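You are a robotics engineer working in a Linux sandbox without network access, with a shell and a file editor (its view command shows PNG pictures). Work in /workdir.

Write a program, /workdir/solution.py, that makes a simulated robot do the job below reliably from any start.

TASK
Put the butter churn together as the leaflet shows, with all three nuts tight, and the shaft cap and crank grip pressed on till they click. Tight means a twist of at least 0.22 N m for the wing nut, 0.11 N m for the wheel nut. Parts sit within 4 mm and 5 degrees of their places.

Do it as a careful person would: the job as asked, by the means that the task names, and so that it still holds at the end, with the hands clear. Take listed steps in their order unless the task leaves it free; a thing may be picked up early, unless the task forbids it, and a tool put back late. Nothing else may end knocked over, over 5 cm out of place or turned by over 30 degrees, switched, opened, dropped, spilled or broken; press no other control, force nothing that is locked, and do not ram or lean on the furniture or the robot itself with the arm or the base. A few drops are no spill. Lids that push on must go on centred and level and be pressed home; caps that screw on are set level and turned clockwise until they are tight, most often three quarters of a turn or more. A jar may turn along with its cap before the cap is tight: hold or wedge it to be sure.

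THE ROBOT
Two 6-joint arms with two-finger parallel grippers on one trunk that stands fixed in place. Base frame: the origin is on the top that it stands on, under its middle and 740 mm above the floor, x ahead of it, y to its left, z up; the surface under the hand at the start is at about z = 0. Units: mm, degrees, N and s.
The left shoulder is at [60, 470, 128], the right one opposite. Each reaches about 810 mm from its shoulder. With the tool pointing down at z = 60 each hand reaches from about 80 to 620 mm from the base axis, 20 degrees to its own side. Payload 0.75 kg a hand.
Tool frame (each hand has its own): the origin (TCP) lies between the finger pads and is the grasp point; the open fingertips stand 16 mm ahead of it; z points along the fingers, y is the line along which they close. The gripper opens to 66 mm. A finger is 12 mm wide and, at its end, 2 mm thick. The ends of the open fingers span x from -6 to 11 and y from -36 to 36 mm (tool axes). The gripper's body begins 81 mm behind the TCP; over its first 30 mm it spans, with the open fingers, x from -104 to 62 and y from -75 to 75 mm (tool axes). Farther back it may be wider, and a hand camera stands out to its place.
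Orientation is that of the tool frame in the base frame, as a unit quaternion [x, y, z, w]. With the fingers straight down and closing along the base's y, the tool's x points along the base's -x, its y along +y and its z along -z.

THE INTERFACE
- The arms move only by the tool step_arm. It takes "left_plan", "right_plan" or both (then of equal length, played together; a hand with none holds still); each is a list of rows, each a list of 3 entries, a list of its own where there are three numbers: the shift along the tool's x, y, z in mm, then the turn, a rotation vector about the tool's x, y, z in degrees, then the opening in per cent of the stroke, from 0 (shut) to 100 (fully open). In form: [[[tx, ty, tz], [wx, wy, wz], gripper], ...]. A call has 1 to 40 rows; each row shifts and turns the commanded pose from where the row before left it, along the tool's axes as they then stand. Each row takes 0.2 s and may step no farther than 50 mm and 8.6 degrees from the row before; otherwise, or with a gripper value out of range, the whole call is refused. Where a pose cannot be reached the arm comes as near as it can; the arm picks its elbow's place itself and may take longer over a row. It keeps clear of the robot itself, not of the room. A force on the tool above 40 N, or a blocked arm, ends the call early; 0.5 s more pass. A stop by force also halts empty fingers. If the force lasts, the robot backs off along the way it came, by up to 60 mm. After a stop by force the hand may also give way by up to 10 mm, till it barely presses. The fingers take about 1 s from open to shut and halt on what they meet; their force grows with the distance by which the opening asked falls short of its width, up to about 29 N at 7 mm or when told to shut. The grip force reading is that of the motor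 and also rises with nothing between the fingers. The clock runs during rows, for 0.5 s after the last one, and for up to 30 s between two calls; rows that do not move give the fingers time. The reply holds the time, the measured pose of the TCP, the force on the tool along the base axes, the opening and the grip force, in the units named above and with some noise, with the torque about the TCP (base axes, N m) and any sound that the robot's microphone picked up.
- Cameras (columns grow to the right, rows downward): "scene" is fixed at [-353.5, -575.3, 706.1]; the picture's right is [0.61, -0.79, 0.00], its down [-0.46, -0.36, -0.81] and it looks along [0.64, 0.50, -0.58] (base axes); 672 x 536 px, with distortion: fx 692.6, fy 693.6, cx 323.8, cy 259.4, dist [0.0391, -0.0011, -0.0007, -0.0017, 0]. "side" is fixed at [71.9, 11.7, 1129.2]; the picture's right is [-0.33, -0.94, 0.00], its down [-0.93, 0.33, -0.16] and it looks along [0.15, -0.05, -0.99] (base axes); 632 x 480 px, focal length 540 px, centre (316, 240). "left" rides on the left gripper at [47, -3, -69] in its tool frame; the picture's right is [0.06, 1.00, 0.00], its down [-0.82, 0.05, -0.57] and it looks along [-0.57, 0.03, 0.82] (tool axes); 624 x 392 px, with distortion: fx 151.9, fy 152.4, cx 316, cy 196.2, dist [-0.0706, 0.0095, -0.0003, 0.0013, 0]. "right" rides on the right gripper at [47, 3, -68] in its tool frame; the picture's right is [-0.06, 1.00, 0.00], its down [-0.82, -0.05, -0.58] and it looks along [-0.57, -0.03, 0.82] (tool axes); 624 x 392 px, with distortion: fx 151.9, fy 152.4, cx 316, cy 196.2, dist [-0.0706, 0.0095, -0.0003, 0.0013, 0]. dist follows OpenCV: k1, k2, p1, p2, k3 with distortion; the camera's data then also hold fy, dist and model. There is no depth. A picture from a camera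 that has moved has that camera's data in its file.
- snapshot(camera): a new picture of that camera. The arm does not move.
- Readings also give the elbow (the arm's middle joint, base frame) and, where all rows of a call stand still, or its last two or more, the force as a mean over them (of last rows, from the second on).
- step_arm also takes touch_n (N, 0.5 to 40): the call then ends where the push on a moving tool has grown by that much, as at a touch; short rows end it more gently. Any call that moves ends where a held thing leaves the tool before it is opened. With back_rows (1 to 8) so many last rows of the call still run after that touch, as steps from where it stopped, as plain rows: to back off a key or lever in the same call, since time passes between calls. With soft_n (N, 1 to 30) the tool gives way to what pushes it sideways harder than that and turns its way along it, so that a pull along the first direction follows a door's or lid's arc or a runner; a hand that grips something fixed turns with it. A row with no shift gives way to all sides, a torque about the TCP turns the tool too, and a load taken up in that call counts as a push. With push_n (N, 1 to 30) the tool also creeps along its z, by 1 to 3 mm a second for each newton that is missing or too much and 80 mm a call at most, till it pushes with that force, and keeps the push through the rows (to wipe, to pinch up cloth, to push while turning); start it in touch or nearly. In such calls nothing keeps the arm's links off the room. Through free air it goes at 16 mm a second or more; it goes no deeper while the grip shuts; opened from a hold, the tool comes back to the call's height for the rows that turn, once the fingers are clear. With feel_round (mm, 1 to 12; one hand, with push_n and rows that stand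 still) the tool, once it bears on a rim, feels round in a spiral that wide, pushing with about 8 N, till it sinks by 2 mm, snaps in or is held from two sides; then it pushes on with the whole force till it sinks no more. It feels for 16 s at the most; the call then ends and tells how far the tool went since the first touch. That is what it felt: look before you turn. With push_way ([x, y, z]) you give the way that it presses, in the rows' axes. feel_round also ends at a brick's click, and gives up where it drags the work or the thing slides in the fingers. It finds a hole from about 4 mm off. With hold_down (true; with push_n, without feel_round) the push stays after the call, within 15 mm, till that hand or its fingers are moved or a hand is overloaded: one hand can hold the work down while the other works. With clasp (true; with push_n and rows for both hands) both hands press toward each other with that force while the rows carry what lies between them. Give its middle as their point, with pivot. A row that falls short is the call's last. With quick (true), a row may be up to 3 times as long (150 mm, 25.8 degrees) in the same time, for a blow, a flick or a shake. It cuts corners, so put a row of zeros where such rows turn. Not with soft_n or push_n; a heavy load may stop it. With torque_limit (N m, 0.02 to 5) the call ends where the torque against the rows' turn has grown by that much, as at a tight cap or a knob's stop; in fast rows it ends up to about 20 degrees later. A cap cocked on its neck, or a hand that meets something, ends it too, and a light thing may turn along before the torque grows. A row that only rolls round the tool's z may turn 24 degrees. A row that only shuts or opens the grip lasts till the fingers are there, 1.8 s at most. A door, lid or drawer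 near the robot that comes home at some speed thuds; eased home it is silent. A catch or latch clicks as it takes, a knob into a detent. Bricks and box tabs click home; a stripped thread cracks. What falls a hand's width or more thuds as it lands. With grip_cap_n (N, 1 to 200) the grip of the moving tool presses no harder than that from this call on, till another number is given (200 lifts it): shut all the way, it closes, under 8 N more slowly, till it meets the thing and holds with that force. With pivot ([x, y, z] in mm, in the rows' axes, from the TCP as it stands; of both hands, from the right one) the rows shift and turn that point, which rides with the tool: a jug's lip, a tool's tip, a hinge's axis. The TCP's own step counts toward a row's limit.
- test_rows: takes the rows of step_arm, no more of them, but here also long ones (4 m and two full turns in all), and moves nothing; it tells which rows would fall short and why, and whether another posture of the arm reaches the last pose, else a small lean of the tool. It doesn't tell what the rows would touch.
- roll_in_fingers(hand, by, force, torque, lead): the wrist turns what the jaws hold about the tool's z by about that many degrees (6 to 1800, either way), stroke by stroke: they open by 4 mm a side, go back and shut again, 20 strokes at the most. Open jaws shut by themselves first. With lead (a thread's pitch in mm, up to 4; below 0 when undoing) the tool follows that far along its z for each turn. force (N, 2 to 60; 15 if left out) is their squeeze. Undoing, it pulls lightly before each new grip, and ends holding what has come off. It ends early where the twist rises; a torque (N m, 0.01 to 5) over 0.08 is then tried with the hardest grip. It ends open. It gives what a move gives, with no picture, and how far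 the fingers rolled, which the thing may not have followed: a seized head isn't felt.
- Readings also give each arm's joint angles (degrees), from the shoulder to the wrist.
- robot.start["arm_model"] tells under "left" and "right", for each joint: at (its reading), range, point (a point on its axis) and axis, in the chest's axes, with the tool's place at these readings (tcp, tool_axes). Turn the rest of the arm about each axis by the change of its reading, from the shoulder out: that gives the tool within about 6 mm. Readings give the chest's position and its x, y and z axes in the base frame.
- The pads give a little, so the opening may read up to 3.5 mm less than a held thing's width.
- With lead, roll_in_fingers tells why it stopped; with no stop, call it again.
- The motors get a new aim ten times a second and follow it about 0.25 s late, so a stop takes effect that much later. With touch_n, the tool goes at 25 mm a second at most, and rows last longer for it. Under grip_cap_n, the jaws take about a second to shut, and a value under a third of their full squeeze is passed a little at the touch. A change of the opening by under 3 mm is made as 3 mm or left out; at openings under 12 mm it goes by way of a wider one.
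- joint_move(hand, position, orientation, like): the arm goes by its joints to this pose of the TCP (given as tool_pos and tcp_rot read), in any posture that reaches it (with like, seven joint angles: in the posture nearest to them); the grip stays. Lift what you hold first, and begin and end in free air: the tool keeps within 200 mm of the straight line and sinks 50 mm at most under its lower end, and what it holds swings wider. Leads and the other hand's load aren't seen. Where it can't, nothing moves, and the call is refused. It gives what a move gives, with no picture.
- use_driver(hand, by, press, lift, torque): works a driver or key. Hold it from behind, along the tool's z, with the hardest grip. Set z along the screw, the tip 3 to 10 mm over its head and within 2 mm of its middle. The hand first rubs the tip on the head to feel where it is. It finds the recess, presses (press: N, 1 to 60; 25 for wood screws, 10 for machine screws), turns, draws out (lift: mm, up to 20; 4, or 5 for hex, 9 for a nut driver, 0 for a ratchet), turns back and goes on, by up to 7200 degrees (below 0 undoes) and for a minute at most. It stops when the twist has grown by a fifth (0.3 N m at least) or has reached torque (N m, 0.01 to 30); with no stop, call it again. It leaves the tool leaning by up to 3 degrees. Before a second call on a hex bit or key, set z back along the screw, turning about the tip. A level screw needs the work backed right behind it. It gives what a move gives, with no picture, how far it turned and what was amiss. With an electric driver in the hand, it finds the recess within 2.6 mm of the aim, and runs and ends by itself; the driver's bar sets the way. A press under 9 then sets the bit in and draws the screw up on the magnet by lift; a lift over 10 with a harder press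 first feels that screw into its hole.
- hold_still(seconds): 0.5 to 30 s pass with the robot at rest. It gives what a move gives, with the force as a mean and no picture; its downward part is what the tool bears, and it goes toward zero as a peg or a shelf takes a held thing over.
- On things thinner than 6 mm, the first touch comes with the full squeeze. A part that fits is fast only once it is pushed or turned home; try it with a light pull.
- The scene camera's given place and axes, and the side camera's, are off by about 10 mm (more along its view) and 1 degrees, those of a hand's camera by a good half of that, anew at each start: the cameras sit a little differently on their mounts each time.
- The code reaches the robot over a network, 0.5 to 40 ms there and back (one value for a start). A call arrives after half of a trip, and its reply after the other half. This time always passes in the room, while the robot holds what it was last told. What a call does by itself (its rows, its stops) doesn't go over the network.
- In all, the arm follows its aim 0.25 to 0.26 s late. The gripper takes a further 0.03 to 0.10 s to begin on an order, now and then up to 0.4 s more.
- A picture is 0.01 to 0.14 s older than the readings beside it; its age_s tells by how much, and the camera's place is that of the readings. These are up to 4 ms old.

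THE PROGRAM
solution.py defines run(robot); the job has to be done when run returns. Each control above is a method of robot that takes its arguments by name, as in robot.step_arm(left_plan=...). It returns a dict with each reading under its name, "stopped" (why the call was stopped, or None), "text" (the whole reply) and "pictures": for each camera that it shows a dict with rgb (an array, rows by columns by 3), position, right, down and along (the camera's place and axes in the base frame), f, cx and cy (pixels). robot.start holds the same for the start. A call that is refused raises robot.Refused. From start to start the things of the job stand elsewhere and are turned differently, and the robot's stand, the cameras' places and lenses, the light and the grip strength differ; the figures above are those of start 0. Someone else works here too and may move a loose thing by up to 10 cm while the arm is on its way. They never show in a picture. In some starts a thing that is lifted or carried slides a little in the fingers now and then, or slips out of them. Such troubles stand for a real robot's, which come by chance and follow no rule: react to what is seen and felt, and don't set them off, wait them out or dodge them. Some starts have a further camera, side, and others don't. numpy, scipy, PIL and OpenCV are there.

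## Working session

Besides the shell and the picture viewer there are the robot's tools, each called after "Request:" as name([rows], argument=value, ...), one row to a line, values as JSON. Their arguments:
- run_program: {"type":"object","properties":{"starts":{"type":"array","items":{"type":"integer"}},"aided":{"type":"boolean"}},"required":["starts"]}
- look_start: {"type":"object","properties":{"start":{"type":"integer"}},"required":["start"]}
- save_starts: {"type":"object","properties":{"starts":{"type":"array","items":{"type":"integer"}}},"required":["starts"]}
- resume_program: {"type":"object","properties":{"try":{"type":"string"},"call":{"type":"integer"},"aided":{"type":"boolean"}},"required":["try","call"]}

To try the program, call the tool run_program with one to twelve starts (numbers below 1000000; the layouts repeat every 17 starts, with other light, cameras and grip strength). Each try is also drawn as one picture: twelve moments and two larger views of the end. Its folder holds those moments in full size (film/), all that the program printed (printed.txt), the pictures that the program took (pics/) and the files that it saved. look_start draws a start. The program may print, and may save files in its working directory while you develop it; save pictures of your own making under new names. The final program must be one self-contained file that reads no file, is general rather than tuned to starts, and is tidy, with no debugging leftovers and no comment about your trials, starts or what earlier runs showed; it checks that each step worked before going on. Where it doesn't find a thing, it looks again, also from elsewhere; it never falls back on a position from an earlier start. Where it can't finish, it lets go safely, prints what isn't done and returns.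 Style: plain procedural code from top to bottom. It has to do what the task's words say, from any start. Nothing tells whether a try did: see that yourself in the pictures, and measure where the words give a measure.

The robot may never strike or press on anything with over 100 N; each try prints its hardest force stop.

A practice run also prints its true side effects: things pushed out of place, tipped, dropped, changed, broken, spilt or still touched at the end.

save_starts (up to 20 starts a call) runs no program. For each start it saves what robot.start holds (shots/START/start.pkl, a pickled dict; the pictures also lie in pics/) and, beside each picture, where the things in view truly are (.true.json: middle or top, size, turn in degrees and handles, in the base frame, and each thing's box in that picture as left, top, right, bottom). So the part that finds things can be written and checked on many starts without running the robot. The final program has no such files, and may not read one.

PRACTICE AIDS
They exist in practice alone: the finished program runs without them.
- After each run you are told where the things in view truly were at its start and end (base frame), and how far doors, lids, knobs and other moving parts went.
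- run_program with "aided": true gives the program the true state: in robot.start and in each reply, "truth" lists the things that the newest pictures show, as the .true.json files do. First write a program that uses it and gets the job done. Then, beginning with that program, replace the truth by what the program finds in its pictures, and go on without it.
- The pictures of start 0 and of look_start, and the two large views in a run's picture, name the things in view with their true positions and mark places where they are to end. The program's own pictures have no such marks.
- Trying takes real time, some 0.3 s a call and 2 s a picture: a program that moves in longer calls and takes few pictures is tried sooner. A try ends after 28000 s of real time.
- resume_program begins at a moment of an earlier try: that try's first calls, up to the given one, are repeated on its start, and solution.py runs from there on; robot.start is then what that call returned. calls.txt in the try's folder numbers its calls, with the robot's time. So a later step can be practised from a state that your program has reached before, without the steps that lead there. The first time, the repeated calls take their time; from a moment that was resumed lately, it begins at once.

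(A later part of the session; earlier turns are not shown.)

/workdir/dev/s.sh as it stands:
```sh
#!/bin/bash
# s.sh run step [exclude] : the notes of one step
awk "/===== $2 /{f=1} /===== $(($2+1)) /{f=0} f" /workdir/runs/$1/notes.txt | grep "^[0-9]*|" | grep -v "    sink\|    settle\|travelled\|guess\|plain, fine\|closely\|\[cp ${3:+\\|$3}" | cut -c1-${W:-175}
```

```bash
cd /workdir; W=200 dev/s.sh 054_start123 2; echo; W=200 dev/s.sh 054_start123 3 | head -40; cat src/c_motion.py
```

```text
199|70 ===== 2 the jar clock 408 cpu 47
203|72 churn base 2 [0.4  0.71 0.  ] -0.12 0.67
207|74 examine jar 2 [280.43 253.79   0.  ] [0. 0. 1.] 0.0 0.37 <at(274,255) z0.0 y67.0 t0>
210|75 hover jar left 0 0.45
218|76 at grasp [ 0.44 -0.77 -0.64] 0.41
219|76 shut 3.9 3
220|77 hold jar [ 1.23 -0.96  0.22] [ 0.21  0.08 -1.17] 0.42
222|78 in place jar 0.07 71 <rel(-174,58) z22.0 y68.0 t1>
222|78 hold jar [-0.51 -0.94  0.89] [ 0.25 -0.31 -0.01] 0.45
223|78 HEARD heard: thud
223|78 INJECT jar 20 34 [234.69 144.39 263.76] from base [-25.21  72.05 263.76]
227|79 in place jar 0.05 79 <at(284,231) z0.0 y101.0 t0>
227|79   near, far 56.58 44.72 0.33 0.32 0.42
227|79 hold jar [ 3.22 -2.58  0.48] [ 0.66 -0.86 -4.23] 0.33
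231|79 gauge [-0.58 -0.53  0.  ] miss [ 0.16 -0.44  0.45] <at(284,231) z0.0 y101.0 t0>
234|79 entered [-0.87 -0.18 -6.1 ] [0.4 0.3 2.4]
235|79 down [-1.19  0.1  -3.1 ] [ 0.8 -1.9  3.2]
243|81 churn base 2 [-0.61 -0.01  0.  ] 0.19 0.67
243|81 seated? jar home [-0.88 -0.5   0.45] 0.27 high [1.27 1.4  4.35] 0.27 tilt 1.3 <at(284,231) z0.0 y101.0 t0>

243|81 ===== 3 the shaft clock 481 cpu 49
247|83 examine shaft 2 [405.4  227.32   4.  ] 0.49 <at(400,230) z4.0 y-90.0 t0>
250|84 hover shaft left 0 0.54
261|85 at grasp [-0.96 -0.92 -0.24] 0.60
262|85 shut 6.7 7
263|86 hold shaft [-0.01 -0.39  0.03] [ 0.12 -0.05  0.25] 0.61
265|87 in place shaft 0.38 56 <at(399,230) z6.0 y-88.0 t1>
265|87   near, far 65.1 78.12 0.47 0.54 0.61
265|87   near, far 65.1 84.69 0.47 0.59 0.61
265|87   near, far 65.1 100.29 0.47 0.65 0.61
265|87   near, far 100.29 95.53 0.65 0.57 0.61
265|87 hold shaft [-3.5   0.24 22.18] [  0.08  -1.62 -14.82] 0.65
266|87 INJECT shaft 14 34 [405.51 225.42 260.81] from base [146.22 153.09 260.81]
267|87 SLIP shaft 0.0 [405.61 225.83 262.31] base [259.29  72.33   0.  ] <at(399,230) z6.0 y-88.0 t1>
267|87 TROUBLE the shaft has slipped out of the fingers
275|90 churn base 3 [  0.79 -21.33   0.  ] -3.95 0.64
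280|92 examine shaft 2 [404.69 228.63   4.  ] 0.00 <at(481,278) z-7.0 y-109.0 t99>
280|92 TROUBLE the shaft is not in its holder
286|95 churn base 3 [ 0.24 -0.04  0.  ] -0.44 0.70
290|97 examine shaft 2 [404.03 228.54   4.  ] -0.01 <at(481,278) z-7.0 y-109.0 t99>
290|97 TROUBLE the shaft is not in its holder
290|97 Traceback (most recent call last):
# ---------------------------------------------------------------- keeping clear

def rod(a, b, radius, spacing=None):
    """Balls (x, y, z, radius) along a line."""
    a, b = np.array(a, float), np.array(b, float)
    steps = int(norm(b - a) / (spacing or max(radius, 6))) + 2
    return np.c_[np.linspace(a, b, steps), np.full(steps, radius)]


def hoop(radius, z, thickness, centre=(0, 0)):
    """Balls round a level circle."""
    a = np.linspace(0, 2 * np.pi, int(2 * np.pi * radius / max(1.3 * thickness, 7)) + 3)[:-1]
    return np.c_[centre[0] + radius * np.cos(a), centre[1] + radius * np.sin(a), 0 * a + z, 0 * a + thickness]


def moved(balls, p, axes):
    return np.c_[balls[:, :3] @ axes.T + p, balls[:, 3]]


TRUNK = np.vstack([rod((-10, 0, 60), (-175, 0, 570), 34), hoop(30, 20, 28, (-10, 0)), hoop(20, 65, 28, (-10, 0))])


def arm_balls(arm):
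    elbow = arm.shoulder + forward(arm.q)[2]
    wrist = arm.p - WRIST * arm.axes[:, 2]
    hand = np.vstack([rod((-70, 0, -115), (25, 0, -105), 50), rod((0, -45, -95), (0, 45, -95), 42),
                      rod((0, -30, 0), (0, 30, 0), 20), rod((0, -35, -45), (0, 35, -45), 32)])
    return np.vstack([rod(arm.shoulder, elbow, 50), rod(elbow, wrist, 45), rod(wrist, wrist + 90 * arm.axes[:, 2], 45),
                      moved(hand, arm.p, arm.axes)])


def fixtures():
    balls = [TRUNK, world.leaflet_balls]
    for arm in world.arms:
        foot = arm.shoulder[:2]
        balls += [hoop(85, -5, 25, foot), hoop(40, 45, 40, foot), rod((*foot, 80), (*foot, 140), 60)]
    return np.vstack(balls)


def things(but=None):
    """The fixtures and all parts that lie about or are fitted, as balls."""
    skipped = [getattr(but, "stands_for", but)] + [arm.held for arm in world.arms]
    return np.vstack([fixtures()] + [moved(part.shape.balls, part.p, part.axes) for part in world.parts
                                     if part.found and not any(part is other for other in skipped)])


def obstacles(arm):
    """Everything that this arm must not touch, as balls."""
    return np.vstack([things()] + [arm_balls(other) for other in world.arms if other is not arm])


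def box_gap(points, low, high):
    d = np.maximum(np.array(low) - points, points - np.array(high))
    return norm(np.maximum(d, 0)) + np.minimum(d.max(1), 0)


def line_gap(points, a, b):
    t = np.clip((points - a) @ (b - a) / ((b - a) @ (b - a)), 0, 1)
    return norm(points - a - t[:, None] * (b - a))


def hand_gap(local, opening):
    """Distance of points, given in tool axes, from the hand."""
    x, y, z = local.T
    back = np.clip(16 - z, 0, 97)
    sides = np.c_[abs(x - PAD) - 5 - 0.25 * back,
                  np.maximum(opening / 2 - abs(y), 0.92 * (abs(y) - opening / 2 - 3 - 0.42 * back)),
                  np.maximum(z - 16, -81 - z)]
    fingers = norm(np.maximum(sides, 0)) + np.minimum(sides.max(1), 0)
    return np.minimum.reduce([fingers, box_gap(local, (-35, -75, -115), (35, 75, -81)),
                              box_gap(local, (-106, -40, -160), (35, 40, -81)),
                              box_gap(local, (30, -16, -110), (66, 16, -52)),
                              box_gap(local, (-45, -45, -235), (45, 45, -110))])


def clearance(arm, q, balls, opening=None, load=None):
    """The least distance of arm, hand and load (balls in tool axes) from the obstacles; of the hand's body from the table."""
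    p, axes = true_pose(arm, q)
    elbow, wrist = arm.shoulder + forward(q)[2], p - WRIST * axes[:, 2]
    tall = balls[(balls[:, 2] > 150) & (norm(balls[:, :2] - arm.shoulder[:2]) > 100)]
    links = np.minimum(line_gap(tall[:, :3], arm.shoulder, elbow) - 50, line_gap(tall[:, :3], elbow, wrist) - 42) - tall[:, 3]
    near = balls[norm(balls[:, :3] - (p + wrist) / 2) < 300]
    local = (near[:, :3] - p) @ axes
    corners = np.array([[35, 75, -81], [35, -75, -81], [-35, 75, -81], [-35, -75, -81], [-106, 40, -81], [-106, -40, -81],
                        [66, 16, -52], [66, -16, -52]])
    gaps = [links, hand_gap(local, opening or max(arm.grip, arm.opening)) - near[:, 3], corners @ axes[2] + p[2]]
    if load is not None:
        gaps.append((norm(local[:, None] - load[:, :3]) - near[:, 3:] - load[:, 3]).ravel())
    return np.concatenate(gaps).min()


def within_reach(arm, p, axes, stretch=596, spare=0):
    q = joints_for(arm, p, axes)
    return (230 - 10 * spare < norm(p - WRIST * axes[:, 2] - arm.shoulder) < stretch
            and (q > JOINT_LOW - spare).all() and (q < JOINT_HIGH + spare).all())


def load_balls(arm):
    return None if arm.held is None else moved(arm.held.shape.balls, arm.held.in_hand, arm.held.in_hand_axes)


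# ---------------------------------------------------------------- moving

STIFFNESS = np.array([43, 265, 227, 10, 37, 10.4]) * DEG
SLACK = np.array([0.25, 0.45, 0.45, 0.25, 0.2, 0.3])
CRUISE = 45  # the least height of hand and load on their way


def sag(q):
    """How far the joints hang from their aims under the arm's weight."""
    p, axes, elbow = forward(q)
    out = polar(1, q[0])
    return np.array([0, 0.0019 * (p - 100 * axes[:, 2]) @ out, 0.0016 * (p - 100 * axes[:, 2] - elbow) @ out, 0, 0, 0])


def percent(opening):
    return float(np.clip(opening / 0.66, 0, 100))


def rows_through(arm, aims, step=40.0):
    """Rows that take the arm's aim through these joint angles."""
    rows, last = [], arm.aim
    p0, axes0, _ = forward(last)
    for aim in aims:
        p1, axes1, _ = forward(aim)
        count = max(norm(p1 - p0) / step, norm(rot_vector(axes0.T @ axes1)) / 7.5, abs(aim - last).max() / 9)
        count = max(int(np.ceil(count * 1.1 - 0.1)), 1)
        for q in np.linspace(last, aim, count + 1)[1:]:
            p1, axes1, _ = forward(q)
            rows.append([(axes0.T @ (p1 - p0)).tolist(), rot_vector(axes0.T @ axes1).tolist(), percent(arm.grip)])
            p0, axes0 = p1, axes1
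        last = aim
    return rows


def drive(arm, aims, step=40.0, still=0, **options):
    """Takes the arm's aim through these joint angles; gives the reason if it was stopped."""
    rows = rows_through(arm, aims, step) + [[[0, 0, 0], [0, 0, 0], percent(arm.grip)]] * still
    arm.rows += len(rows)
    for first in range(0, len(rows), 40):
        take_readings(world.robot.step_arm(**{arm.name + "_plan": rows[first:first + 40]}, **options))
        if world.reply["stopped"]:
            arm.aim, arm.rows = arm.q.copy(), np.inf
            note('STOPPED', arm.name, world.reply["stopped"], arm.p, arm.force)
            check_hold(arm)
            return world.reply["stopped"]
    if len(aims):
        arm.aim = np.array(aims[-1])
    check_hold(arm)
    return None


def check_hold(arm):
    """Notices when the held part has left the fingers."""
    part, told = arm.held, re.search("left the|leaves|slip", world.reply["stopped"] or "")
    if part and arm.grip == 0 and (told or arm.opening < 0.5 * part.width - 2):
        note('SLIP', part.name, arm.opening, arm.p, 'base', named("base").p, seen(part.name))
        carry_along(arm)
        arm.held, part.found, part.dropped = None, False, True
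        raise Trouble("the %s has slipped out of the fingers" % part.name)


def reset_aim(arm):
    """Makes the aim of an arm in free air known again: a stop, a row that falls short, or a long run of rows puts it off."""
    if arm.rows < 200:
        return
    aim = arm.q - sag(arm.q)
    p, axes, _ = forward(aim)
    try:
        take_readings(world.robot.joint_move(hand=arm.name, position=(p + arm.shoulder).tolist(),
                                             orientation=Rotation.from_matrix(axes).as_quat().tolist(),
                                             like=world.reply[arm.name + "_joint angles"]))
    except world.robot.Refused:
        note('REFUSED')
        return
    arm.aim, arm.rows, arm.settled = aim, np.inf if world.reply["stopped"] else 0, (arm.q, np.zeros(6))
    check_hold(arm)


def set_fingers(arm, opening, **options):
    arm.grip = opening
    return drive(arm, [], still=2, **options)


def line_of(arm, p0, axes0, p1, axes1, spacing=15.0):
    """Joint angles along a straight line of the tool."""
    turn = rot_vector(axes0.T @ axes1)
    count = int(max(norm(p1 - p0) / spacing, norm(turn) / 7)) + 1
    return [joints_for(arm, p0 + t * (p1 - p0), axes0 @ rot(t * turn)) for t in np.linspace(0, 1, count + 1)[1:]]


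def follow(arm, path, step=40.0, still=1, **options):
    """Moves the arm through these joint angles, with its sag and its joints' friction allowed for."""
    aims, last = [], arm.q
    for q in path:
        aims.append(q - sag(q) + SLACK * np.clip((q - last) / 0.15, -1, 1))
        last = q
    return drive(arm, aims, step, still, **options)


def raised(arm, q, z):
    """The way from a pose straight up to height z, drawn in toward the shoulder where the reach ends."""
    p, axes = true_pose(arm, q)
    path = []
    for level in np.linspace(p[2], z, int(max(z - p[2], 0) / 35) + 2)[1:] if z > p[2] + 1 else ():
        wrist = at_height(p, level) - WRIST * axes[:, 2] - arm.shoulder
        room = np.sqrt(max(592 ** 2 - wrist[2] ** 2, 1))
        path.append(joints_for(arm, at_height(p, level) - polar(max(norm(wrist[:2]) - room, 0), bearing(wrist)), axes))
    return path


def route(arm, start, goal, margin=14):
    """The lowest clear way between two sets of joint angles, or None."""
    balls, load = obstacles(arm), load_balls(arm)
    ends = [(true_pose(arm, q)[0], clearance(arm, q, balls, load=load)) for q in (start, goal)]
    lowest = min(p[2] for p, _ in ends)

    def clear(q):
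        p, axes = true_pose(arm, q)
        need = min([margin] + [min(gap - 2.5 + 0.3 * norm(p - end), max(gap, 0) - 2.5 + 0.1 * norm(p - end))
                               for end, gap in ends])
        bottom = p[2] - 22 if load is None else min(p[2] - 22, (load[:, :3] @ axes[2] - load[:, 3]).min() + p[2])
        away = min(norm((p - end)[:2]) for end, _ in ends)
        return (clearance(arm, q, balls, load=load) > need and (q > JOINT_LOW - 4).all() and (q < JOINT_HIGH + 4).all()
                and (away < 8 or bottom > min(CRUISE, 18 + 0.3 * away)))

    for drawn_in in (False, True):
        for z in (0, *np.arange(lowest + 30, 400, 35)):
            corners = [start] + raised(arm, start, z)
            down = raised(arm, goal, z)[::-1] + [goal]
            if drawn_in:
                tucked = inverse(polar(270, 0, max(z, 200) - arm.shoulder[2]), facing(0))
                corners += [np.r_[corners[-1][0], tucked[1:5], corners[-1][5]], np.r_[down[0][0], tucked[1:5], down[0][5]]]
            corners += down
            path = []
            for a, b in zip(corners, corners[1:]):
                count = int(max(norm(forward(a)[0] - forward(b)[0]) / 34, abs(a - b).max() / 6)) + 1
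                path += list(np.linspace(a, b, 4 * count + 1)[1:])
                if count > 1 and load is not None:
                    path = path[:-4 * count] + [a] * 4 + path[-4 * count:] + [b] * 4
            if all(clear(q) for q in path[7::8] + path[3::8] + path[1::4] + path[::2] * (load is not None)):
                return path[3::4]
    return None


def detour(arm, goal):
    """A way to some joint angles by a station somewhere in the open, or None."""
    balls, load = obstacles(arm), load_balls(arm)
    for _ in range(150):
        q = world.dice.uniform(np.minimum(arm.q, goal) - 25, np.maximum(arm.q, goal) + 25)
        p, axes = true_pose(arm, q)
        if p[2] > 150 and within_reach(arm, p, axes) and clearance(arm, q, balls, load=load) > 20:
            out = route(arm, arm.q, q, 10)
            onward = out and route(arm, q, goal, 10)
            if onward:
                note('detour', p)
                return out + onward
    return None


def go(arm, path):
    """Follows a way through free air; tells whether the arm got to its end."""
    stopped = follow(arm, path, 45)
    astray = abs(arm.q - path[-1]).max() > 4
    if astray:
        note('ASTRAY', arm.q - path[-1], path[-1], world.reply["text"][:300].replace("\n", " "))
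        arm.rows = np.inf
    reset_aim(arm)
    return not (stopped or astray)


def travel(arm, p, axes):
    """Goes to a pose round the obstacles."""
    goal = joints_for(arm, p, axes)
    for _ in range(2):
        path = route(arm, arm.q, goal) or route(arm, arm.q, goal, margin=7) or detour(arm, goal)
        if path is None:
            break
        if go(arm, path):
            return
    raise Trouble("no clear way for the %s arm" % arm.name)
```

```bash
cd /workdir; cat src/f_hands.py; W=200 dev/s.sh 054_start130 12 "near, far" | head -60
```

```text
# ---------------------------------------------------------------- fine moves

SWINGING = np.array([1, 0, 0, 1, 0, 1], bool)


def jacobian(q):
    """Shift (mm) and turn (degrees) of the tool for each degree of each joint."""
    p, axes, _ = forward(q)
    moves = [forward(q + 0.01 * unit) for unit in np.eye(6)]
    return np.array([np.r_[p1 - p, rot_vector(axes1 @ axes.T)] for p1, axes1, _ in moves]).T / 0.01


def settle(arm, p, axes, tolerance=0.5, points=np.zeros((1, 3)), back=16, tries=6):
    """Comes down to a pose again and again along the same way, till some points of the tool are in place within tolerance.

    Each joint then rests on the same side of its friction, and stays there when the tool goes on downward."""
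    if not within_reach(arm, p, axes, 604, 3):
        raise Trouble("the %s arm does not reach there" % arm.name)
    goal = joints_for(arm, p, axes)
    above = np.where(SWINGING, 0, joints_for(arm, p + back * UP, axes) - goal)
    retreat = np.where(SWINGING, 1.0, np.copysign(np.maximum(abs(above), 2 * SLACK + 0.5), above))
    bias = arm.settled[1] * (norm(goal - arm.settled[0]) < 25)
    for gain in (0.9, 0.6, 0.5, 0.4, 0.4, 0.4)[:tries]:
        aim = goal - sag(goal) - SLACK * np.sign(retreat) + bias
        drive(arm, [aim + retreat, aim + retreat, aim + (above + retreat * ~SWINGING) / 2, aim + above / 2, aim], 6)
        bias = np.clip(bias + gain * (goal - arm.q), -5, 5)
        miss = arm.p - p + points @ (arm.axes - axes).T
        note('    settle', miss[0], arm.q - goal)
        if norm(miss[:, :2]).max() < tolerance and abs(miss[0, 2]) < 1 + 2 * tolerance:
            break
        if norm(miss[0]) > 20:
            arm.rows = np.inf
            reset_aim(arm)
            raise Trouble("the %s arm does not get to where it is sent" % arm.name)
    arm.settled, arm.level = (goal, bias), arm.p[2]


def shift(arm, by, turn=(0, 0, 0), about=None, step=4.0, still=0, **options):
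    """Moves the aim by so much, leaving its lead on the arm as it is; the turn is in base axes, about a point."""
    about = arm.p if about is None else about
    count = int(max(norm(by) / 12, norm(turn) / 7)) + 1
    aims = []
    for t in np.linspace(0, 1, count + 1)[1:]:
        swung = rot(t * np.array(turn, float))
        aims.append(arm.aim - arm.q + joints_for(arm, about + t * np.array(by) + swung @ (arm.p - about), swung @ arm.axes))
    return drive(arm, aims, step, still, **options)


def sink(arm, z, stride=5.0):
    """Lowers the settled tool to height z in strides, never leaning hard on what it meets; tells whether it got there."""
    while arm.p[2] > z + 0.7:
        before = arm.p[2]
        lag = before - arm.level
        if lag > 7.5 or lag > 2.5 and arm.force[2] > 15:
            return False
        by = min(stride, before - z, stride + 4 - lag)
        arm.level -= by
        if shift(arm, -by * UP, step=3):
            return False
        note('    sink', by, arm.p[2] - arm.level, arm.p, arm.force)
        if before - arm.p[2] > 0.4 * stride:
            arm.level = max(arm.level, arm.p[2] - 4)
    return True


def ease_off(arm, lead):
    """After sinking onto something, takes the aim back up till it leads by so much at most."""
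    if arm.p[2] - arm.level > lead + 0.5:
        by = arm.p[2] - arm.level - lead
        shift(arm, by * UP)
        arm.level += by


def edge_up(arm, p, axes):
    """Takes up what is left of the way to a pose in a few small shifts."""
    for share in (1, 0.7, 0.7, 0.5):
        turn = rot_vector(axes @ arm.axes.T)
        if norm(p - arm.p) < 1.7 and norm(turn) < 4:
            break
        shift(arm, share * (p - arm.p), turn, still=1)


def move_to(arm, p, axes=None, step=20.0):
    """Goes along a straight line."""
    return follow(arm, line_of(arm, arm.p, arm.axes, p, arm.axes if axes is None else axes), step)


def strain(arm, force, at):
    """How far the joints' aims must lead for the tool to push with a force at a point."""
    return jacobian(arm.q).T @ np.r_[force * 1e-3, np.cross(at - arm.p, force) * 1e-3 * DEG] / DEG / STIFFNESS


def bear_down(arm, at, force):
    """Pushes down at a point, harder and harder up to a force, and then rocks the push, till something clicks or gives way."""
    clicks, z, out = world.clicks, arm.p[2], polar(2.5, bearing(at - arm.shoulder))
    for rock in [0] * (force // 3) + [1, 1, 1, -1, -1, -1, -1, -1, -1, 1, 1, 1] * (force > 25):
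        more = strain(arm, rock * out - np.clip(0.7 * (force - arm.force[2]), -3, 4) * UP, at)
        if world.clicks > clicks or arm.p[2] < z - 11 or drive(arm, [arm.aim + more], still=2):
            break
        note('press', rock, arm.p - at, arm.force, world.clicks)


# ---------------------------------------------------------------- looking closely

def view_poses(arm, target, toward, distance):
    """Tool poses from which the camera sees the target from that direction, the handiest first."""
    eye, poses = target + distance * toward, []
    out = bearing(target - arm.shoulder)
    for yaw in range(-150, 151, 30):
        for pitch in (0, 20, 40, 60):
            axes = facing(out + yaw, 0)
            axes = rot_z(out) @ rot_y(-pitch) @ rot_z(-out) @ axes
            _, y, z = -toward @ axes @ arm.mount_axes
            _, top_y, top_z = (0.35 * UP - toward) @ axes @ arm.mount_axes
            p = eye - axes @ (arm.mount + arm.errors[14:17])
            if z > 0.6 and -0.8 < y / z < -0.1 and -1.2 < top_y / top_z < -0.1 and p[2] > 40 and within_reach(arm, p, axes, 590):
                q = joints_for(arm, p, axes)
                poses.append((abs(q - arm.q) @ [1, 1, 1, 0.5, 0.5, 0.3] + 150 * (1 - z) + 0.3 * abs(q[3]), p, axes))
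    return [pose[1:] for pose in sorted(poses, key=lambda pose: pose[0])]


def look_from(arm, target, azimuths, elevations, distances):
    """A picture of the target from the first of these places that the arm can get to, or None."""
    balls, load = obstacles(arm), load_balls(arm)
    for distance in distances:
        for azimuth in azimuths:
            for elevation in elevations:
                toward = polar(np.cos(elevation * DEG), azimuth, np.sin(elevation * DEG))
                for p, axes in view_poses(arm, target, toward, distance)[:5]:
                    q = joints_for(arm, p, axes)
                    path = clearance(arm, q, balls, load=load) > 16 and route(arm, arm.q, q)
                    if path:
                        go(arm, path)
                        return look(arm)
    return None


def look_round(arm, target, distance, elevations, sides):
    """Pictures of the target from these sides, counted from the side of the arm's shoulder."""
    home, arm.grip = bearing(arm.shoulder - target) + world.dice.uniform(-15, 15) * (world.setbacks > 0), 66.0
    if not route(arm, arm.q, joints_for(arm, *parking(arm))):
        park(arm)
    distances = distance * np.array([1, 1.3, 1.8])
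    views = [look_from(arm, target, home + side + np.array([0, 20, -20]), elevations, distances[:2])
             or look_from(arm, target, home + side * np.array([0.5, 1, 0]), (*elevations, 80), distances)
             for side in sides]
    return [view for view in views if view]


def nearest_arm(p):
    return min(world.arms, key=lambda arm: norm(arm.shoulder - p))


def parking(arm):
    return at_height(arm.shoulder + polar(250, 0), 260), facing(0)


def park(arm):
    travel(arm, *parking(arm))


def make_way(arm):
    """Parks the other arm."""
    for other in world.arms:
        if other is not arm and norm(other.p - parking(other)[0]) > 40:
            park(other)


1337|320 ===== 12 the pinion clock 2469 cpu 192
1342|322 examine pinion 2 [ 273.36 -157.99    0.  ] [0. 0. 1.] -17.59 0.48 <at(271,-158) z0.0 y-90.0 t0>
1346|324 square 4 [0.48 0.51 0.29 0.7  0.29] 90.21 <at(271,-158) z0.0 y-90.0 t0>
1351|325 hover pinion left 30 0.37
1358|326 at grasp [0.78 0.91 0.68] 0.40
1359|326 shut 27.1 26.5
1360|327 hold pinion [0.65 0.36 0.02] [-0.08 -0.01 -0.16] 0.46
1362|328 in place pinion 0.89 130 <rel(168,-224) z18.0 y-90.0 t1>
1363|328 HEARD heard: thud
1363|328 INJECT pinion 10 14 [320.43  30.   173.37] from base [ -5.54 -89.68 173.37]
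1364|328 SLIP pinion 0.0 [321.13  32.2  172.38] base [325.97 119.68   0.  ] <rel(168,-224) z18.0 y-90.0 t1>
1364|328 TROUBLE the pinion has slipped out of the fingers
1371|331 churn lid 3 [ 0.44 -0.28  0.  ] -0.55 0.54
1371|331 shaft [-0.58  0.21 17.  ] [0. 0. 1.] -20.99 0.40 <rel(0,-1) z17.0 y-111.0 t1>
1371|331 seated? pinion home [ 1.03 -0.49  0.37] 0.01 high [ 2.87 -1.96  7.66] 0.12 tilt 3.3 <at(307,-13) z0.0 y-76.0 t180>
1390|339 examine pinion 2 [309.68 -22.91  16.  ] [-0. -0. -1.] -0.01 0.29 <at(307,-13) z0.0 y-76.0 t180>
1390|339 shift pinion right -39 0 [309.68 -22.91  16.  ] -> [120.   220.    14.54] [ 0.64  0.76 -0.09]
1393|340 hover pinion right -39 0.38
1400|341 at grasp [-0.83 -0.02  0.31] 0.29
1401|341 shut 22.1 26.5
1402|342 hold pinion [ 0.16 -0.24  0.13] [ 0.01 -0.01 -0.01] 0.14
1404|343 in place pinion 0.00 4 <rel(88,-107) z22.0 y-72.0 t179>
1404|343 hold pinion [ 5.56 -0.19 11.26] [  0.15 -72.46   4.02] 0.2
1407|344 in place pinion 0.68 14 <rel(-213,-83) z28.0 y-34.0 t95>
1407|344 TROUBLE the pinion has slid in the fingers
1408|345 in place pinion 0.74 14 <rel(-213,-83) z28.0 y-34.0 t95>
1408|345 put back pinion [100.  200.   12.8]
1410|346 in place pinion 0.83 14 <rel(-209,-116) z30.0 y-152.0 t162>
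1416|346 set down [ 1.39  1.62 -0.93] [0.1 7.4 6.7]
1420|347 rests [104.96 203.79  12.8 ] 0.31 <at(102,200) z0.0 y-128.0 t180>
1429|350 churn lid 3 [-0.28  0.    0.  ] 0.44 0.59
1429|350 shaft [-0.58  0.21 17.  ] [0. 0. 1.] -20.72 0.40 <rel(0,-1) z17.0 y-111.0 t1>
1433|352 examine pinion 2 [103.94 198.74   0.  ] [0. 0. 1.] -109.97 0.35 <at(102,200) z0.0 y-128.0 t180>
1437|354 square 4 [0.47 0.23 0.66 0.25 0.45] -37.57 <at(102,200) z0.0 y-128.0 t180>
1440|355 hover pinion left 0 0.23
1440|355 TROUBLE the pinion is not where it was
1446|358 churn lid 3 [ 0.08 -0.19  0.  ] -0.34 0.58
1446|358 shaft [-0.58  0.21 17.  ] [0. 0. 1.] -22.38 0.40 <rel(0,-1) z17.0 y-111.0 t1>
1450|360 examine pinion 2 [104.1  198.85   0.  ] [0. 0. 1.] -38.23 0.22 <at(102,200) z0.0 y-128.0 t180>
1469|368 examine pinion 2 [108.31 196.86  12.8 ] [-0.79  0.61  0.  ] 142.11 0.27 <at(102,200) z0.0 y-128.0 t180>
1469|368 shift pinion left -30 -7 [108.31 196.86  12.8 ] -> [100.   200.     1.84] [-0.16  0.18  0.97]
1472|369 hover pinion left -30 0.31
1480|370 at grasp [-0.91  0.58 -0.29] 0.27
1481|370 shut 26.5 26.5
1482|371 hold pinion [ 0.69 -0.04  0.39] [ 0.02 -0.   -0.04] 0.25
1484|372 in place pinion 0.92 30 <rel(-209,-111) z28.0 y-127.0 t180>
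1487|373 in place pinion 0.83 30 <rel(-220,-114) z19.0 y-131.0 t104>
1490|373 set down [-1.13  0.99  7.21] [ 3.3 -1.6 21.4]
1494|374 rests [ 95.42 208.62   0.  ] 0.17 <at(80,224) z-8.0 y-139.0 t136>
1498|376 examine pinion 2 [ 85.11 217.82   0.  ] [0. 0. 1.] 142.45 0.13 <at(80,224) z-8.0 y-139.0 t136>
1516|384 examine pinion 2 [ 81.28 225.74   0.  ] [0. 0. 1.] 10.11 0.25 <at(80,224) z-8.0 y-139.0 t136>
1521|386 square 4 [0.05 0.04 0.06 0.04 0.06] 83.12 <at(80,224) z-8.0 y-139.0 t136>
1524|387 hover pinion left 0 0.23
1524|387 TROUBLE the pinion is not where it was
1530|390 churn lid 3 [0.22 0.25 0.  ] -0.12 0.58
1530|390 shaft [-0.58  0.21 17.  ] [0. 0. 1.] -23.41 0.42 <rel(0,-1) z17.0 y-111.0 t1>
1534|392 examine pinion 2 [ 81.77 225.76   0.25] [0. 0. 1.] 86.27 0.24 <at(80,224) z-8.0 y-139.0 t136>
1553|400 examine pinion 2 [ 80.63 225.49   0.  ] [0. 0. 1.] 6.36 0.24 <at(80,224) z-8.0 y-139.0 t136>
1571|408 examine pinion 2 [ 82.24 225.46   0.  ] [0. 0. 1.] 14.75 0.25 <at(80,224) z-8.0 y-139.0 t136>
1575|410 square 4 [ 0.01 -0.    0.03  0.01  0.01] 85.58 <at(80,224) z-8.0 y-139.0 t136>
```

```bash
cd /workdir; grep -h "shut .* 3$" runs/0[3-5]*/notes.txt | awk '{print $3}' | sort -n | uniq -c | head -20; grep -h "seated? jar" runs/04*/notes.txt runs/05*/notes.txt | sed 's/\[[^]]*\]//g' | awk '{print $5}' | sort -n | uniq -c; grep -h "SLIP" runs/0[3-4]*/notes.txt runs/05[0-3]*/notes.txt | cut -c1-170; cat src/e_fit.py
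```

```text
     13 3.0
     15 3.1
      8 3.2
      2 3.3
      7 3.4
      5 3.5
     15 3.6
      6 3.7
     15 3.8
      9 3.9
     23 4.0
      4 4.1
      4 4.2
      2 4.6
      1 4.7
      1 4.9
      4 5.0
      1 5.1
      1 5.2
      1 0.27
      1 0.38
      4 0.40
      1 0.41
      2 0.42
      4 0.43
      1 0.44
      5 0.45
      3 0.46
      9 0.47
      4 0.48
      9 0.49
     11 0.50
      7 0.51
      5 0.52
      6 0.53
      9 0.54
      6 0.55
      4 0.56
      6 0.57
      2 0.58
      1 0.59
204|74 SLIP jar 0.0 clock: 405.7
211|72 SLIP shaft 0.0 clock: 412.2
218|73 SLIP wing nut 0.0 clock: 403.8
688|230 SLIP wing nut 0.0 clock: 1269.5
483|132 SLIP seal 2.1 [389.   279.83  45.39] base [329.64 118.7    0.  ] <at(365,238) z-2.0 y-153.0 t174>
561|151 SLIP seal 2.7 [363.72 146.96 147.72] base [329.73 118.81   0.  ] <rel(0,-3) z132.0 y-155.0 t176>
669|187 SLIP seal 2.9 [146.67 236.34  47.04] base [329.85 118.5    0.  ] <at(114,198) z0.0 y-175.0 t179>
709|202 SLIP seal 2.1 [291.17  89.46 158.16] base [330.29 118.34   0.  ] <rel(-208,-91) z29.0 y176.0 t177>
1251|269 SLIP wheel 0.0 [ 386.75 -514.47   54.95] base [354.48 127.44   0.  ] <at(388,-517) z0.0 y151.0 t0>
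1324|292 SLIP wheel 0.0 [238.11 -55.4  116.22] base [354.72 127.01   0.  ] <rel(-77,204) z20.0 y-132.0 t1>
285|78 SLIP paddle 0.0 [252.15  58.45 160.29] base [262.94  86.33   0.  ] <rel(-3,2) z44.0 y-12.0 t3; rel(16,-0) z114.0 y-100.0 t70>
403|115 SLIP lid 0.0 [ 276.19 -196.97  146.48] base [223.26  94.05   0.  ] <rel(-44,278) z21.0 y-3.0 t1>
980|295 SLIP wing nut 0.0 [436.07 257.27  31.81] base [313.14 111.79   0.  ] <at(441,257) z-6.0 y-123.0 t91; at(178,-346) z0.0 y129.0 t90>
262|81 SLIP shaft 0.0 [450.42 179.82 186.41] base [326.62 117.4    0.  ] <rel(35,134) z29.0 y-90.0 t0>
618|142 SLIP wing nut 0.0 [ 535.76 -245.84   38.23] base [221.65  96.15   0.  ] <at(538,-239) z0.0 y-146.0 t90; rel(73,-0) z140.0 y-32.0 t0>
1661|373 SLIP wing nut 0.0 [212.55 -51.6   43.77] base [334.89  85.56   0.  ] <at(211,-59) z-4.0 y-168.0 t90; at(503,-363) z0.0 y-71.0 t90>
696|176 SLIP wing nut 0.0 [ 355.18 -206.3    79.57] base [265.75  80.49   0.  ] <rel(305,4) z28.0 y-99.0 t90; rel(72,-1) z140.0 y-171.0 t0>
880|202 SLIP wing nut 0.0 [344.03 -78.39  74.04] base [335.76 123.21   0.  ] <rel(-119,81) z28.0 y-162.0 t16; rel(-71,0) z140.0 y-1.0 t0>
1891|410 SLIP grip 0.0 [420.05 205.62 245.88] base [341.65 133.1    0.  ] <rel(-26,-55) z169.0 y34.0 t5>
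261|82 SLIP wing nut 0.0 [442.97  63.11 280.72] base [270.91  72.67   0.  ] <at(95,-68) z-6.0 y-47.0 t90; rel(68,154) z21.0 y-83.0 t85>
148|54 SLIP grip 0.0 [334.43 229.33 148.06] base [432.65  32.91   0.  ] <rel(202,-11) z21.0 y123.0 t85>
113|47 SLIP jar 0.0 [ 71.4  293.36 201.75] base [263.44  86.59   0.  ] <rel(-157,-200) z27.0 y60.0 t1>
1287|273 SLIP wheel 0.0 [101.32  98.15  52.37] base [280.2   84.29   0.  ] <at(100,102) z0.0 y-73.0 t0>
899|203 SLIP wing nut 11.6 [176.35 258.75  19.78] base [286.48  95.56   0.  ] <rel(196,28) z27.0 y167.0 t24; rel(-72,0) z140.0 y-169.0 t0>
1494|324 SLIP wheel 0.0 [ 216.44 -136.78   89.95] base [283.84  97.09   0.  ] <rel(-373,186) z29.0 y146.0 t0>
566|138 SLIP wing nut 0.0 [ 190.37 -256.68   89.52] base [ 311.07 -108.26    0.  ] <rel(185,-53) z23.0 y72.0 t92; at(403,-563) z0.0 y107.0 t90>
1416|295 SLIP wheel nut 0.0 [ 363.03 -141.24  215.4 ] base [ 315.28 -116.86    0.  ] <rel(-0,50) z172.0 y-14.0 t0>
533|139 SLIP seal 0.0 [354.07 523.7  110.95] base [327.49 126.41   0.  ] <rel(285,-205) z28.0 y-86.0 t1>
821|187 SLIP wing nut 0.0 [203.96 286.85  44.33] base [330.03 119.08   0.  ] <rel(72,1) z140.0 y-175.0 t0; at(208,287) z-5.0 y-140.0 t91>
# ---------------------------------------------------------------- fitting shapes to the edges in pictures

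RAY_STEPS = np.r_[0.8, 1.6, 2.5, 4:30:2, 30:130:5]


def edge_maps(view):
    """The products of the picture's colour slopes, in units of its noise."""
    if not hasattr(view, "slopes"):
        image = blur(np.sqrt(view.rgb.astype(np.float32) + 3), 0.8)
        grey = image.mean(2, keepdims=True)
        image = grey + 1.6 * (image - grey)
        du, dv = cv2.Scharr(image, cv2.CV_32F, 1, 0), cv2.Scharr(image, cv2.CV_32F, 0, 1)
        slopes = np.dstack([(du * du).sum(2), (du * dv).sum(2), (dv * dv).sum(2)])
        noise = np.percentile(slopes[..., 0] + slopes[..., 2], 35)
        view.slopes = slopes / np.float32(max(noise, 3.0))
    return view.slopes


def unseen(view, points, solids):
    """Which points are off the picture, or behind the fingers or some solids (shape, place, axes)."""
    pixels = project(view, points)
    hidden = (pixels < 3).any(1) | (pixels > np.array(view.rgb.shape[1::-1]) - 4).any(1)
    way = view.eye - points
    length = norm(way)[:, None]
    marks = (points[:, None] + (way / length)[:, None] * np.minimum(RAY_STEPS, length)[..., None]).reshape(-1, 3)
    for shape, p, axes in solids:
        if not shape.clear:
            hidden |= inside(shape, (marks - p) @ axes).reshape(len(points), -1).any(1)
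    by_the_hand = view.eye - (way / length)[:, None] * np.minimum(np.arange(16, 110, 3), length)[..., None]
    x, y, z = np.moveaxis((by_the_hand - view.p) @ view.axes, 2, 0)
    back, out = 16 - z, abs(y) - view.opening / 2
    return hidden | ((back > -1.5) & (abs(x - PAD) < 6.5 + 0.25 * back) & (out > -0.7) & (out < 4.5 + 0.27 * back)).any(1)


def seen_edges(view, shape, p, axes, others=()):
    """Points and directions, in the part's axes, of the edges that this view should show."""
    eye = (view.eye - p) @ axes
    points, ways = [shape.edges[:, :3]], [shape.edges[:, 3:]]
    middle, radius, slope = shape.flanks[:, :3], shape.flanks[:, 3], shape.flanks[:, 4]
    to_eye = eye - middle
    cosine = (radius + slope * to_eye[:, 2]) / np.maximum(norm(to_eye[:, :2]), 1e-6)
    shows = abs(cosine) < 0.9
    for side in (1, -1):
        a = np.arctan2(to_eye[shows, 1], to_eye[shows, 0]) + side * np.arccos(cosine[shows])
        out = np.c_[np.cos(a), np.sin(a), 0 * a]
        points.append(middle[shows] + out * radius[shows, None])
        ways.append(UP + out * slope[shows, None])
    points, ways = np.vstack(points), np.vstack(ways)
    solids = [(shape, p, axes)] + [(part.shape, part.p, part.axes) for part in others]
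    shown = ~unseen(view, points @ axes.T + p, solids)
    return points[shown], ways[shown]


def edge_tracks(views, shape, p, axes, others, pivot, basis):
    """For each view: pixels and normals of the edges, and how the pixels move with the part's six freedoms."""
    tracks = []
    for view in views:
        points, ways = seen_edges(view, shape, p, axes, others)
        points, ways = points @ axes.T + p, ways @ axes.T
        pixels = project(view, points)
        tangent = project(view, points + 0.1 * ways) - pixels
        scale = 0.1 * view.matrix[0, 0] / norm(points - view.eye)
        long = norm(tangent) > 0.3 * scale
        points, pixels, tangent = points[long], pixels[long], tangent[long] / norm(tangent[long])[:, None]
        shifts = [0.1 * b for b in basis.T] + [np.cross(0.1 * DEG * b, points - pivot) for b in basis.T]
        motion = np.stack([project(view, points + s) - pixels for s in shifts], 2) / 0.1
        if len(points):
            tracks.append((edge_maps(view), pixels, tangent[:, ::-1] * [1, -1], motion))
    return tracks


def across_edges(slopes, pixels, normals):
    """Squared slope across and along the edges, at pixels (..., edge, 2)."""
    s = sample(slopes, pixels)
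    u, v = normals.T
    across = s[..., 0] * u * u + 2 * s[..., 1] * u * v + s[..., 2] * v * v
    return np.maximum(across, 0), np.maximum(s[..., 0] + s[..., 2] - across, 0)


def edge_support(tracks, steps):
    """How well the pictures bear out the edges, from 0 to about 1, after each of these steps."""
    total, count = 0, 0
    for slopes, pixels, normals, motion in tracks:
        some = np.s_[::max(len(pixels) * len(steps) // 400000, 1)]
        shifted = pixels[some] + np.einsum("nuk,hk->hnu", motion[some], steps)
        across, along = across_edges(slopes, shifted, normals[some])
        support = (across - along) / (across + along + 6) * (0.6 + 0.4 * across / (across + 150))
        total, count = total + support.mean(1) * len(pixels), count + len(pixels)
    return total / max(count, 1) + np.zeros(len(steps))


def edge_misfits(tracks, reach):
    """Distance to the picture's edge along each normal, its weight, and how it changes with the six freedoms."""
    offsets = np.arange(-reach - 1, reach + 1.1, 0.5)
    misfits, weights, changes = [], [], []
    for slopes, pixels, normals, motion in tracks:
        across, along = across_edges(slopes, pixels + offsets[:, None, None] * normals, normals)
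        strength = np.sqrt(across)
        peaks = (strength[2:-2] >= strength[1:-3]) & (strength[2:-2] > strength[3:-1]) & (across[2:-2] > along[2:-2])
        merit = peaks * np.sqrt(strength[2:-2]) * np.exp(-0.5 * (offsets[2:-2, None] / (0.6 * reach)) ** 2)
        best, each = merit.argmax(0) + 2, np.arange(len(pixels))
        three = [strength[best + d, each] for d in (-2, 0, 2)]
        misfits.append(offsets[best] + np.clip(peak_offset(three), -0.5, 0.5))
        weights.append((merit.max(0) > 0) * three[1] ** 2 / (three[1] ** 2 + 12))
        changes.append(np.einsum("nu,nuk->nk", normals, motion))
    return np.concatenate(misfits), np.concatenate(weights), np.vstack(changes)


def fit(views, shape, p, axes, spread, others=(), pivot=None, basis=np.eye(3), search=True):
    """Fits a shape to the views, starting from a pose that is known to within spread (3 mm, 3 degrees along basis).

    Gives place, axes and the edges' support."""
    spread, total = np.array(spread, float), np.zeros(6)
    pivot = p if pivot is None else pivot
    widest = 3 + spread[3:].argmax()
    if spread[widest] > 10:
        angles = np.linspace(-1, 1, 2 * int(spread[widest] / 14 + 0.5) + 1)
        turns = [rot(a * spread[widest] * basis[:, widest - 3]) for a in angles]
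        spread[widest] = 6
        fits = [fit(views, shape, pivot + turn @ (p - pivot), turn @ axes, spread, others, pivot, basis) for turn in turns]
        return fits[int(np.argmax([support for _, _, support in fits] - 0.02 * angles ** 2))]
    free = spread > 0
    dice = np.random.default_rng(0)
    for stage in ((1.0, 0.25) if search else ()) + (None,) * 5:
        tracks = edge_tracks(views, shape, p, axes, others, pivot, basis)
        if sum(len(track[1]) for track in tracks) < 12:
            return p, axes, 0.0
        if stage:
            steps = dice.uniform(-1.5, 1.5, (1500, 6)) * spread * stage
            for shrink in (0.25, 0.1, 0):
                merit = edge_support(tracks, steps) - 0.01 * (((total + steps)[:, free] / spread[free]) ** 2).sum(1)
                best = steps[np.argsort(-merit)[:10]]
                steps = np.vstack([best, np.repeat(best, 30, 0) + dice.normal(0, shrink * stage, (300, 6)) * spread])
            step = best[0]
        else:
            misfit, weight, change = edge_misfits(tracks, 2)
            step = np.zeros(6)
            for _ in range(3):
                w = weight / (1 + ((misfit - change @ step) / 0.5) ** 2) / 1.5 ** 2
                a = change[:, free]
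                step[free] = np.linalg.solve(a.T @ (a * w[:, None]) + np.diag(spread[free] ** -2),
                                             a.T @ (w * misfit) - total[free] / spread[free] ** 2)
        total += step
        turn = rot(basis @ step[3:])
        p, axes, pivot = pivot + turn @ (p - pivot) + basis @ step[:3], turn @ axes, pivot + basis @ step[:3]
    return p, axes, float(edge_support(tracks, step[None])[0])


def crispness(views, part):
    """The mean strength of the pictures' edges along those of a fitted part."""
    tracks = edge_tracks(views, part.shape, part.p, part.axes, (), part.p, np.eye(3))
    return np.sqrt(np.concatenate([across_edges(*track[:3])[0] for track in tracks] + [[0]])).mean()


def evidence(view, shape, p, axes, support):
    """How many edge points of a fitted shape a view bears out."""
    return support * len(seen_edges(view, shape, p, axes)[0])


def edges_near(view, pixels, normals):
    return edge_misfits([(edge_maps(view), pixels, normals, np.zeros((len(pixels), 2, 6)))], 2)[:2]


def clear_edges(view, part):
    """Pixels and normals of those of a part's edges that a view shows clearly."""
    for _, pixels, normals, _ in edge_tracks([view], part.shape, part.p, part.axes, (), part.p, np.eye(3)):
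        misfit, weight = edges_near(view, pixels, normals)
        clear = (weight > 0.7) & (abs(misfit) < 1)
        return (pixels + misfit[:, None] * normals)[clear], normals[clear]
    return np.zeros((0, 2)), np.zeros((0, 2))


def share_in_place(view, pixels, normals):
    """The share of some edges that a view still shows where they were, in the direction in which it is least."""
    if len(pixels) < 12:
        return 0.0
    misfit, weight = edges_near(view, pixels, normals)
    pull = (normals @ circle(1)[:48:4].T) ** 4
    return ((((weight > 0.4) & (abs(misfit) < 0.7)) @ pull + 0.5) / (pull.sum(0) + 1)).min()
```

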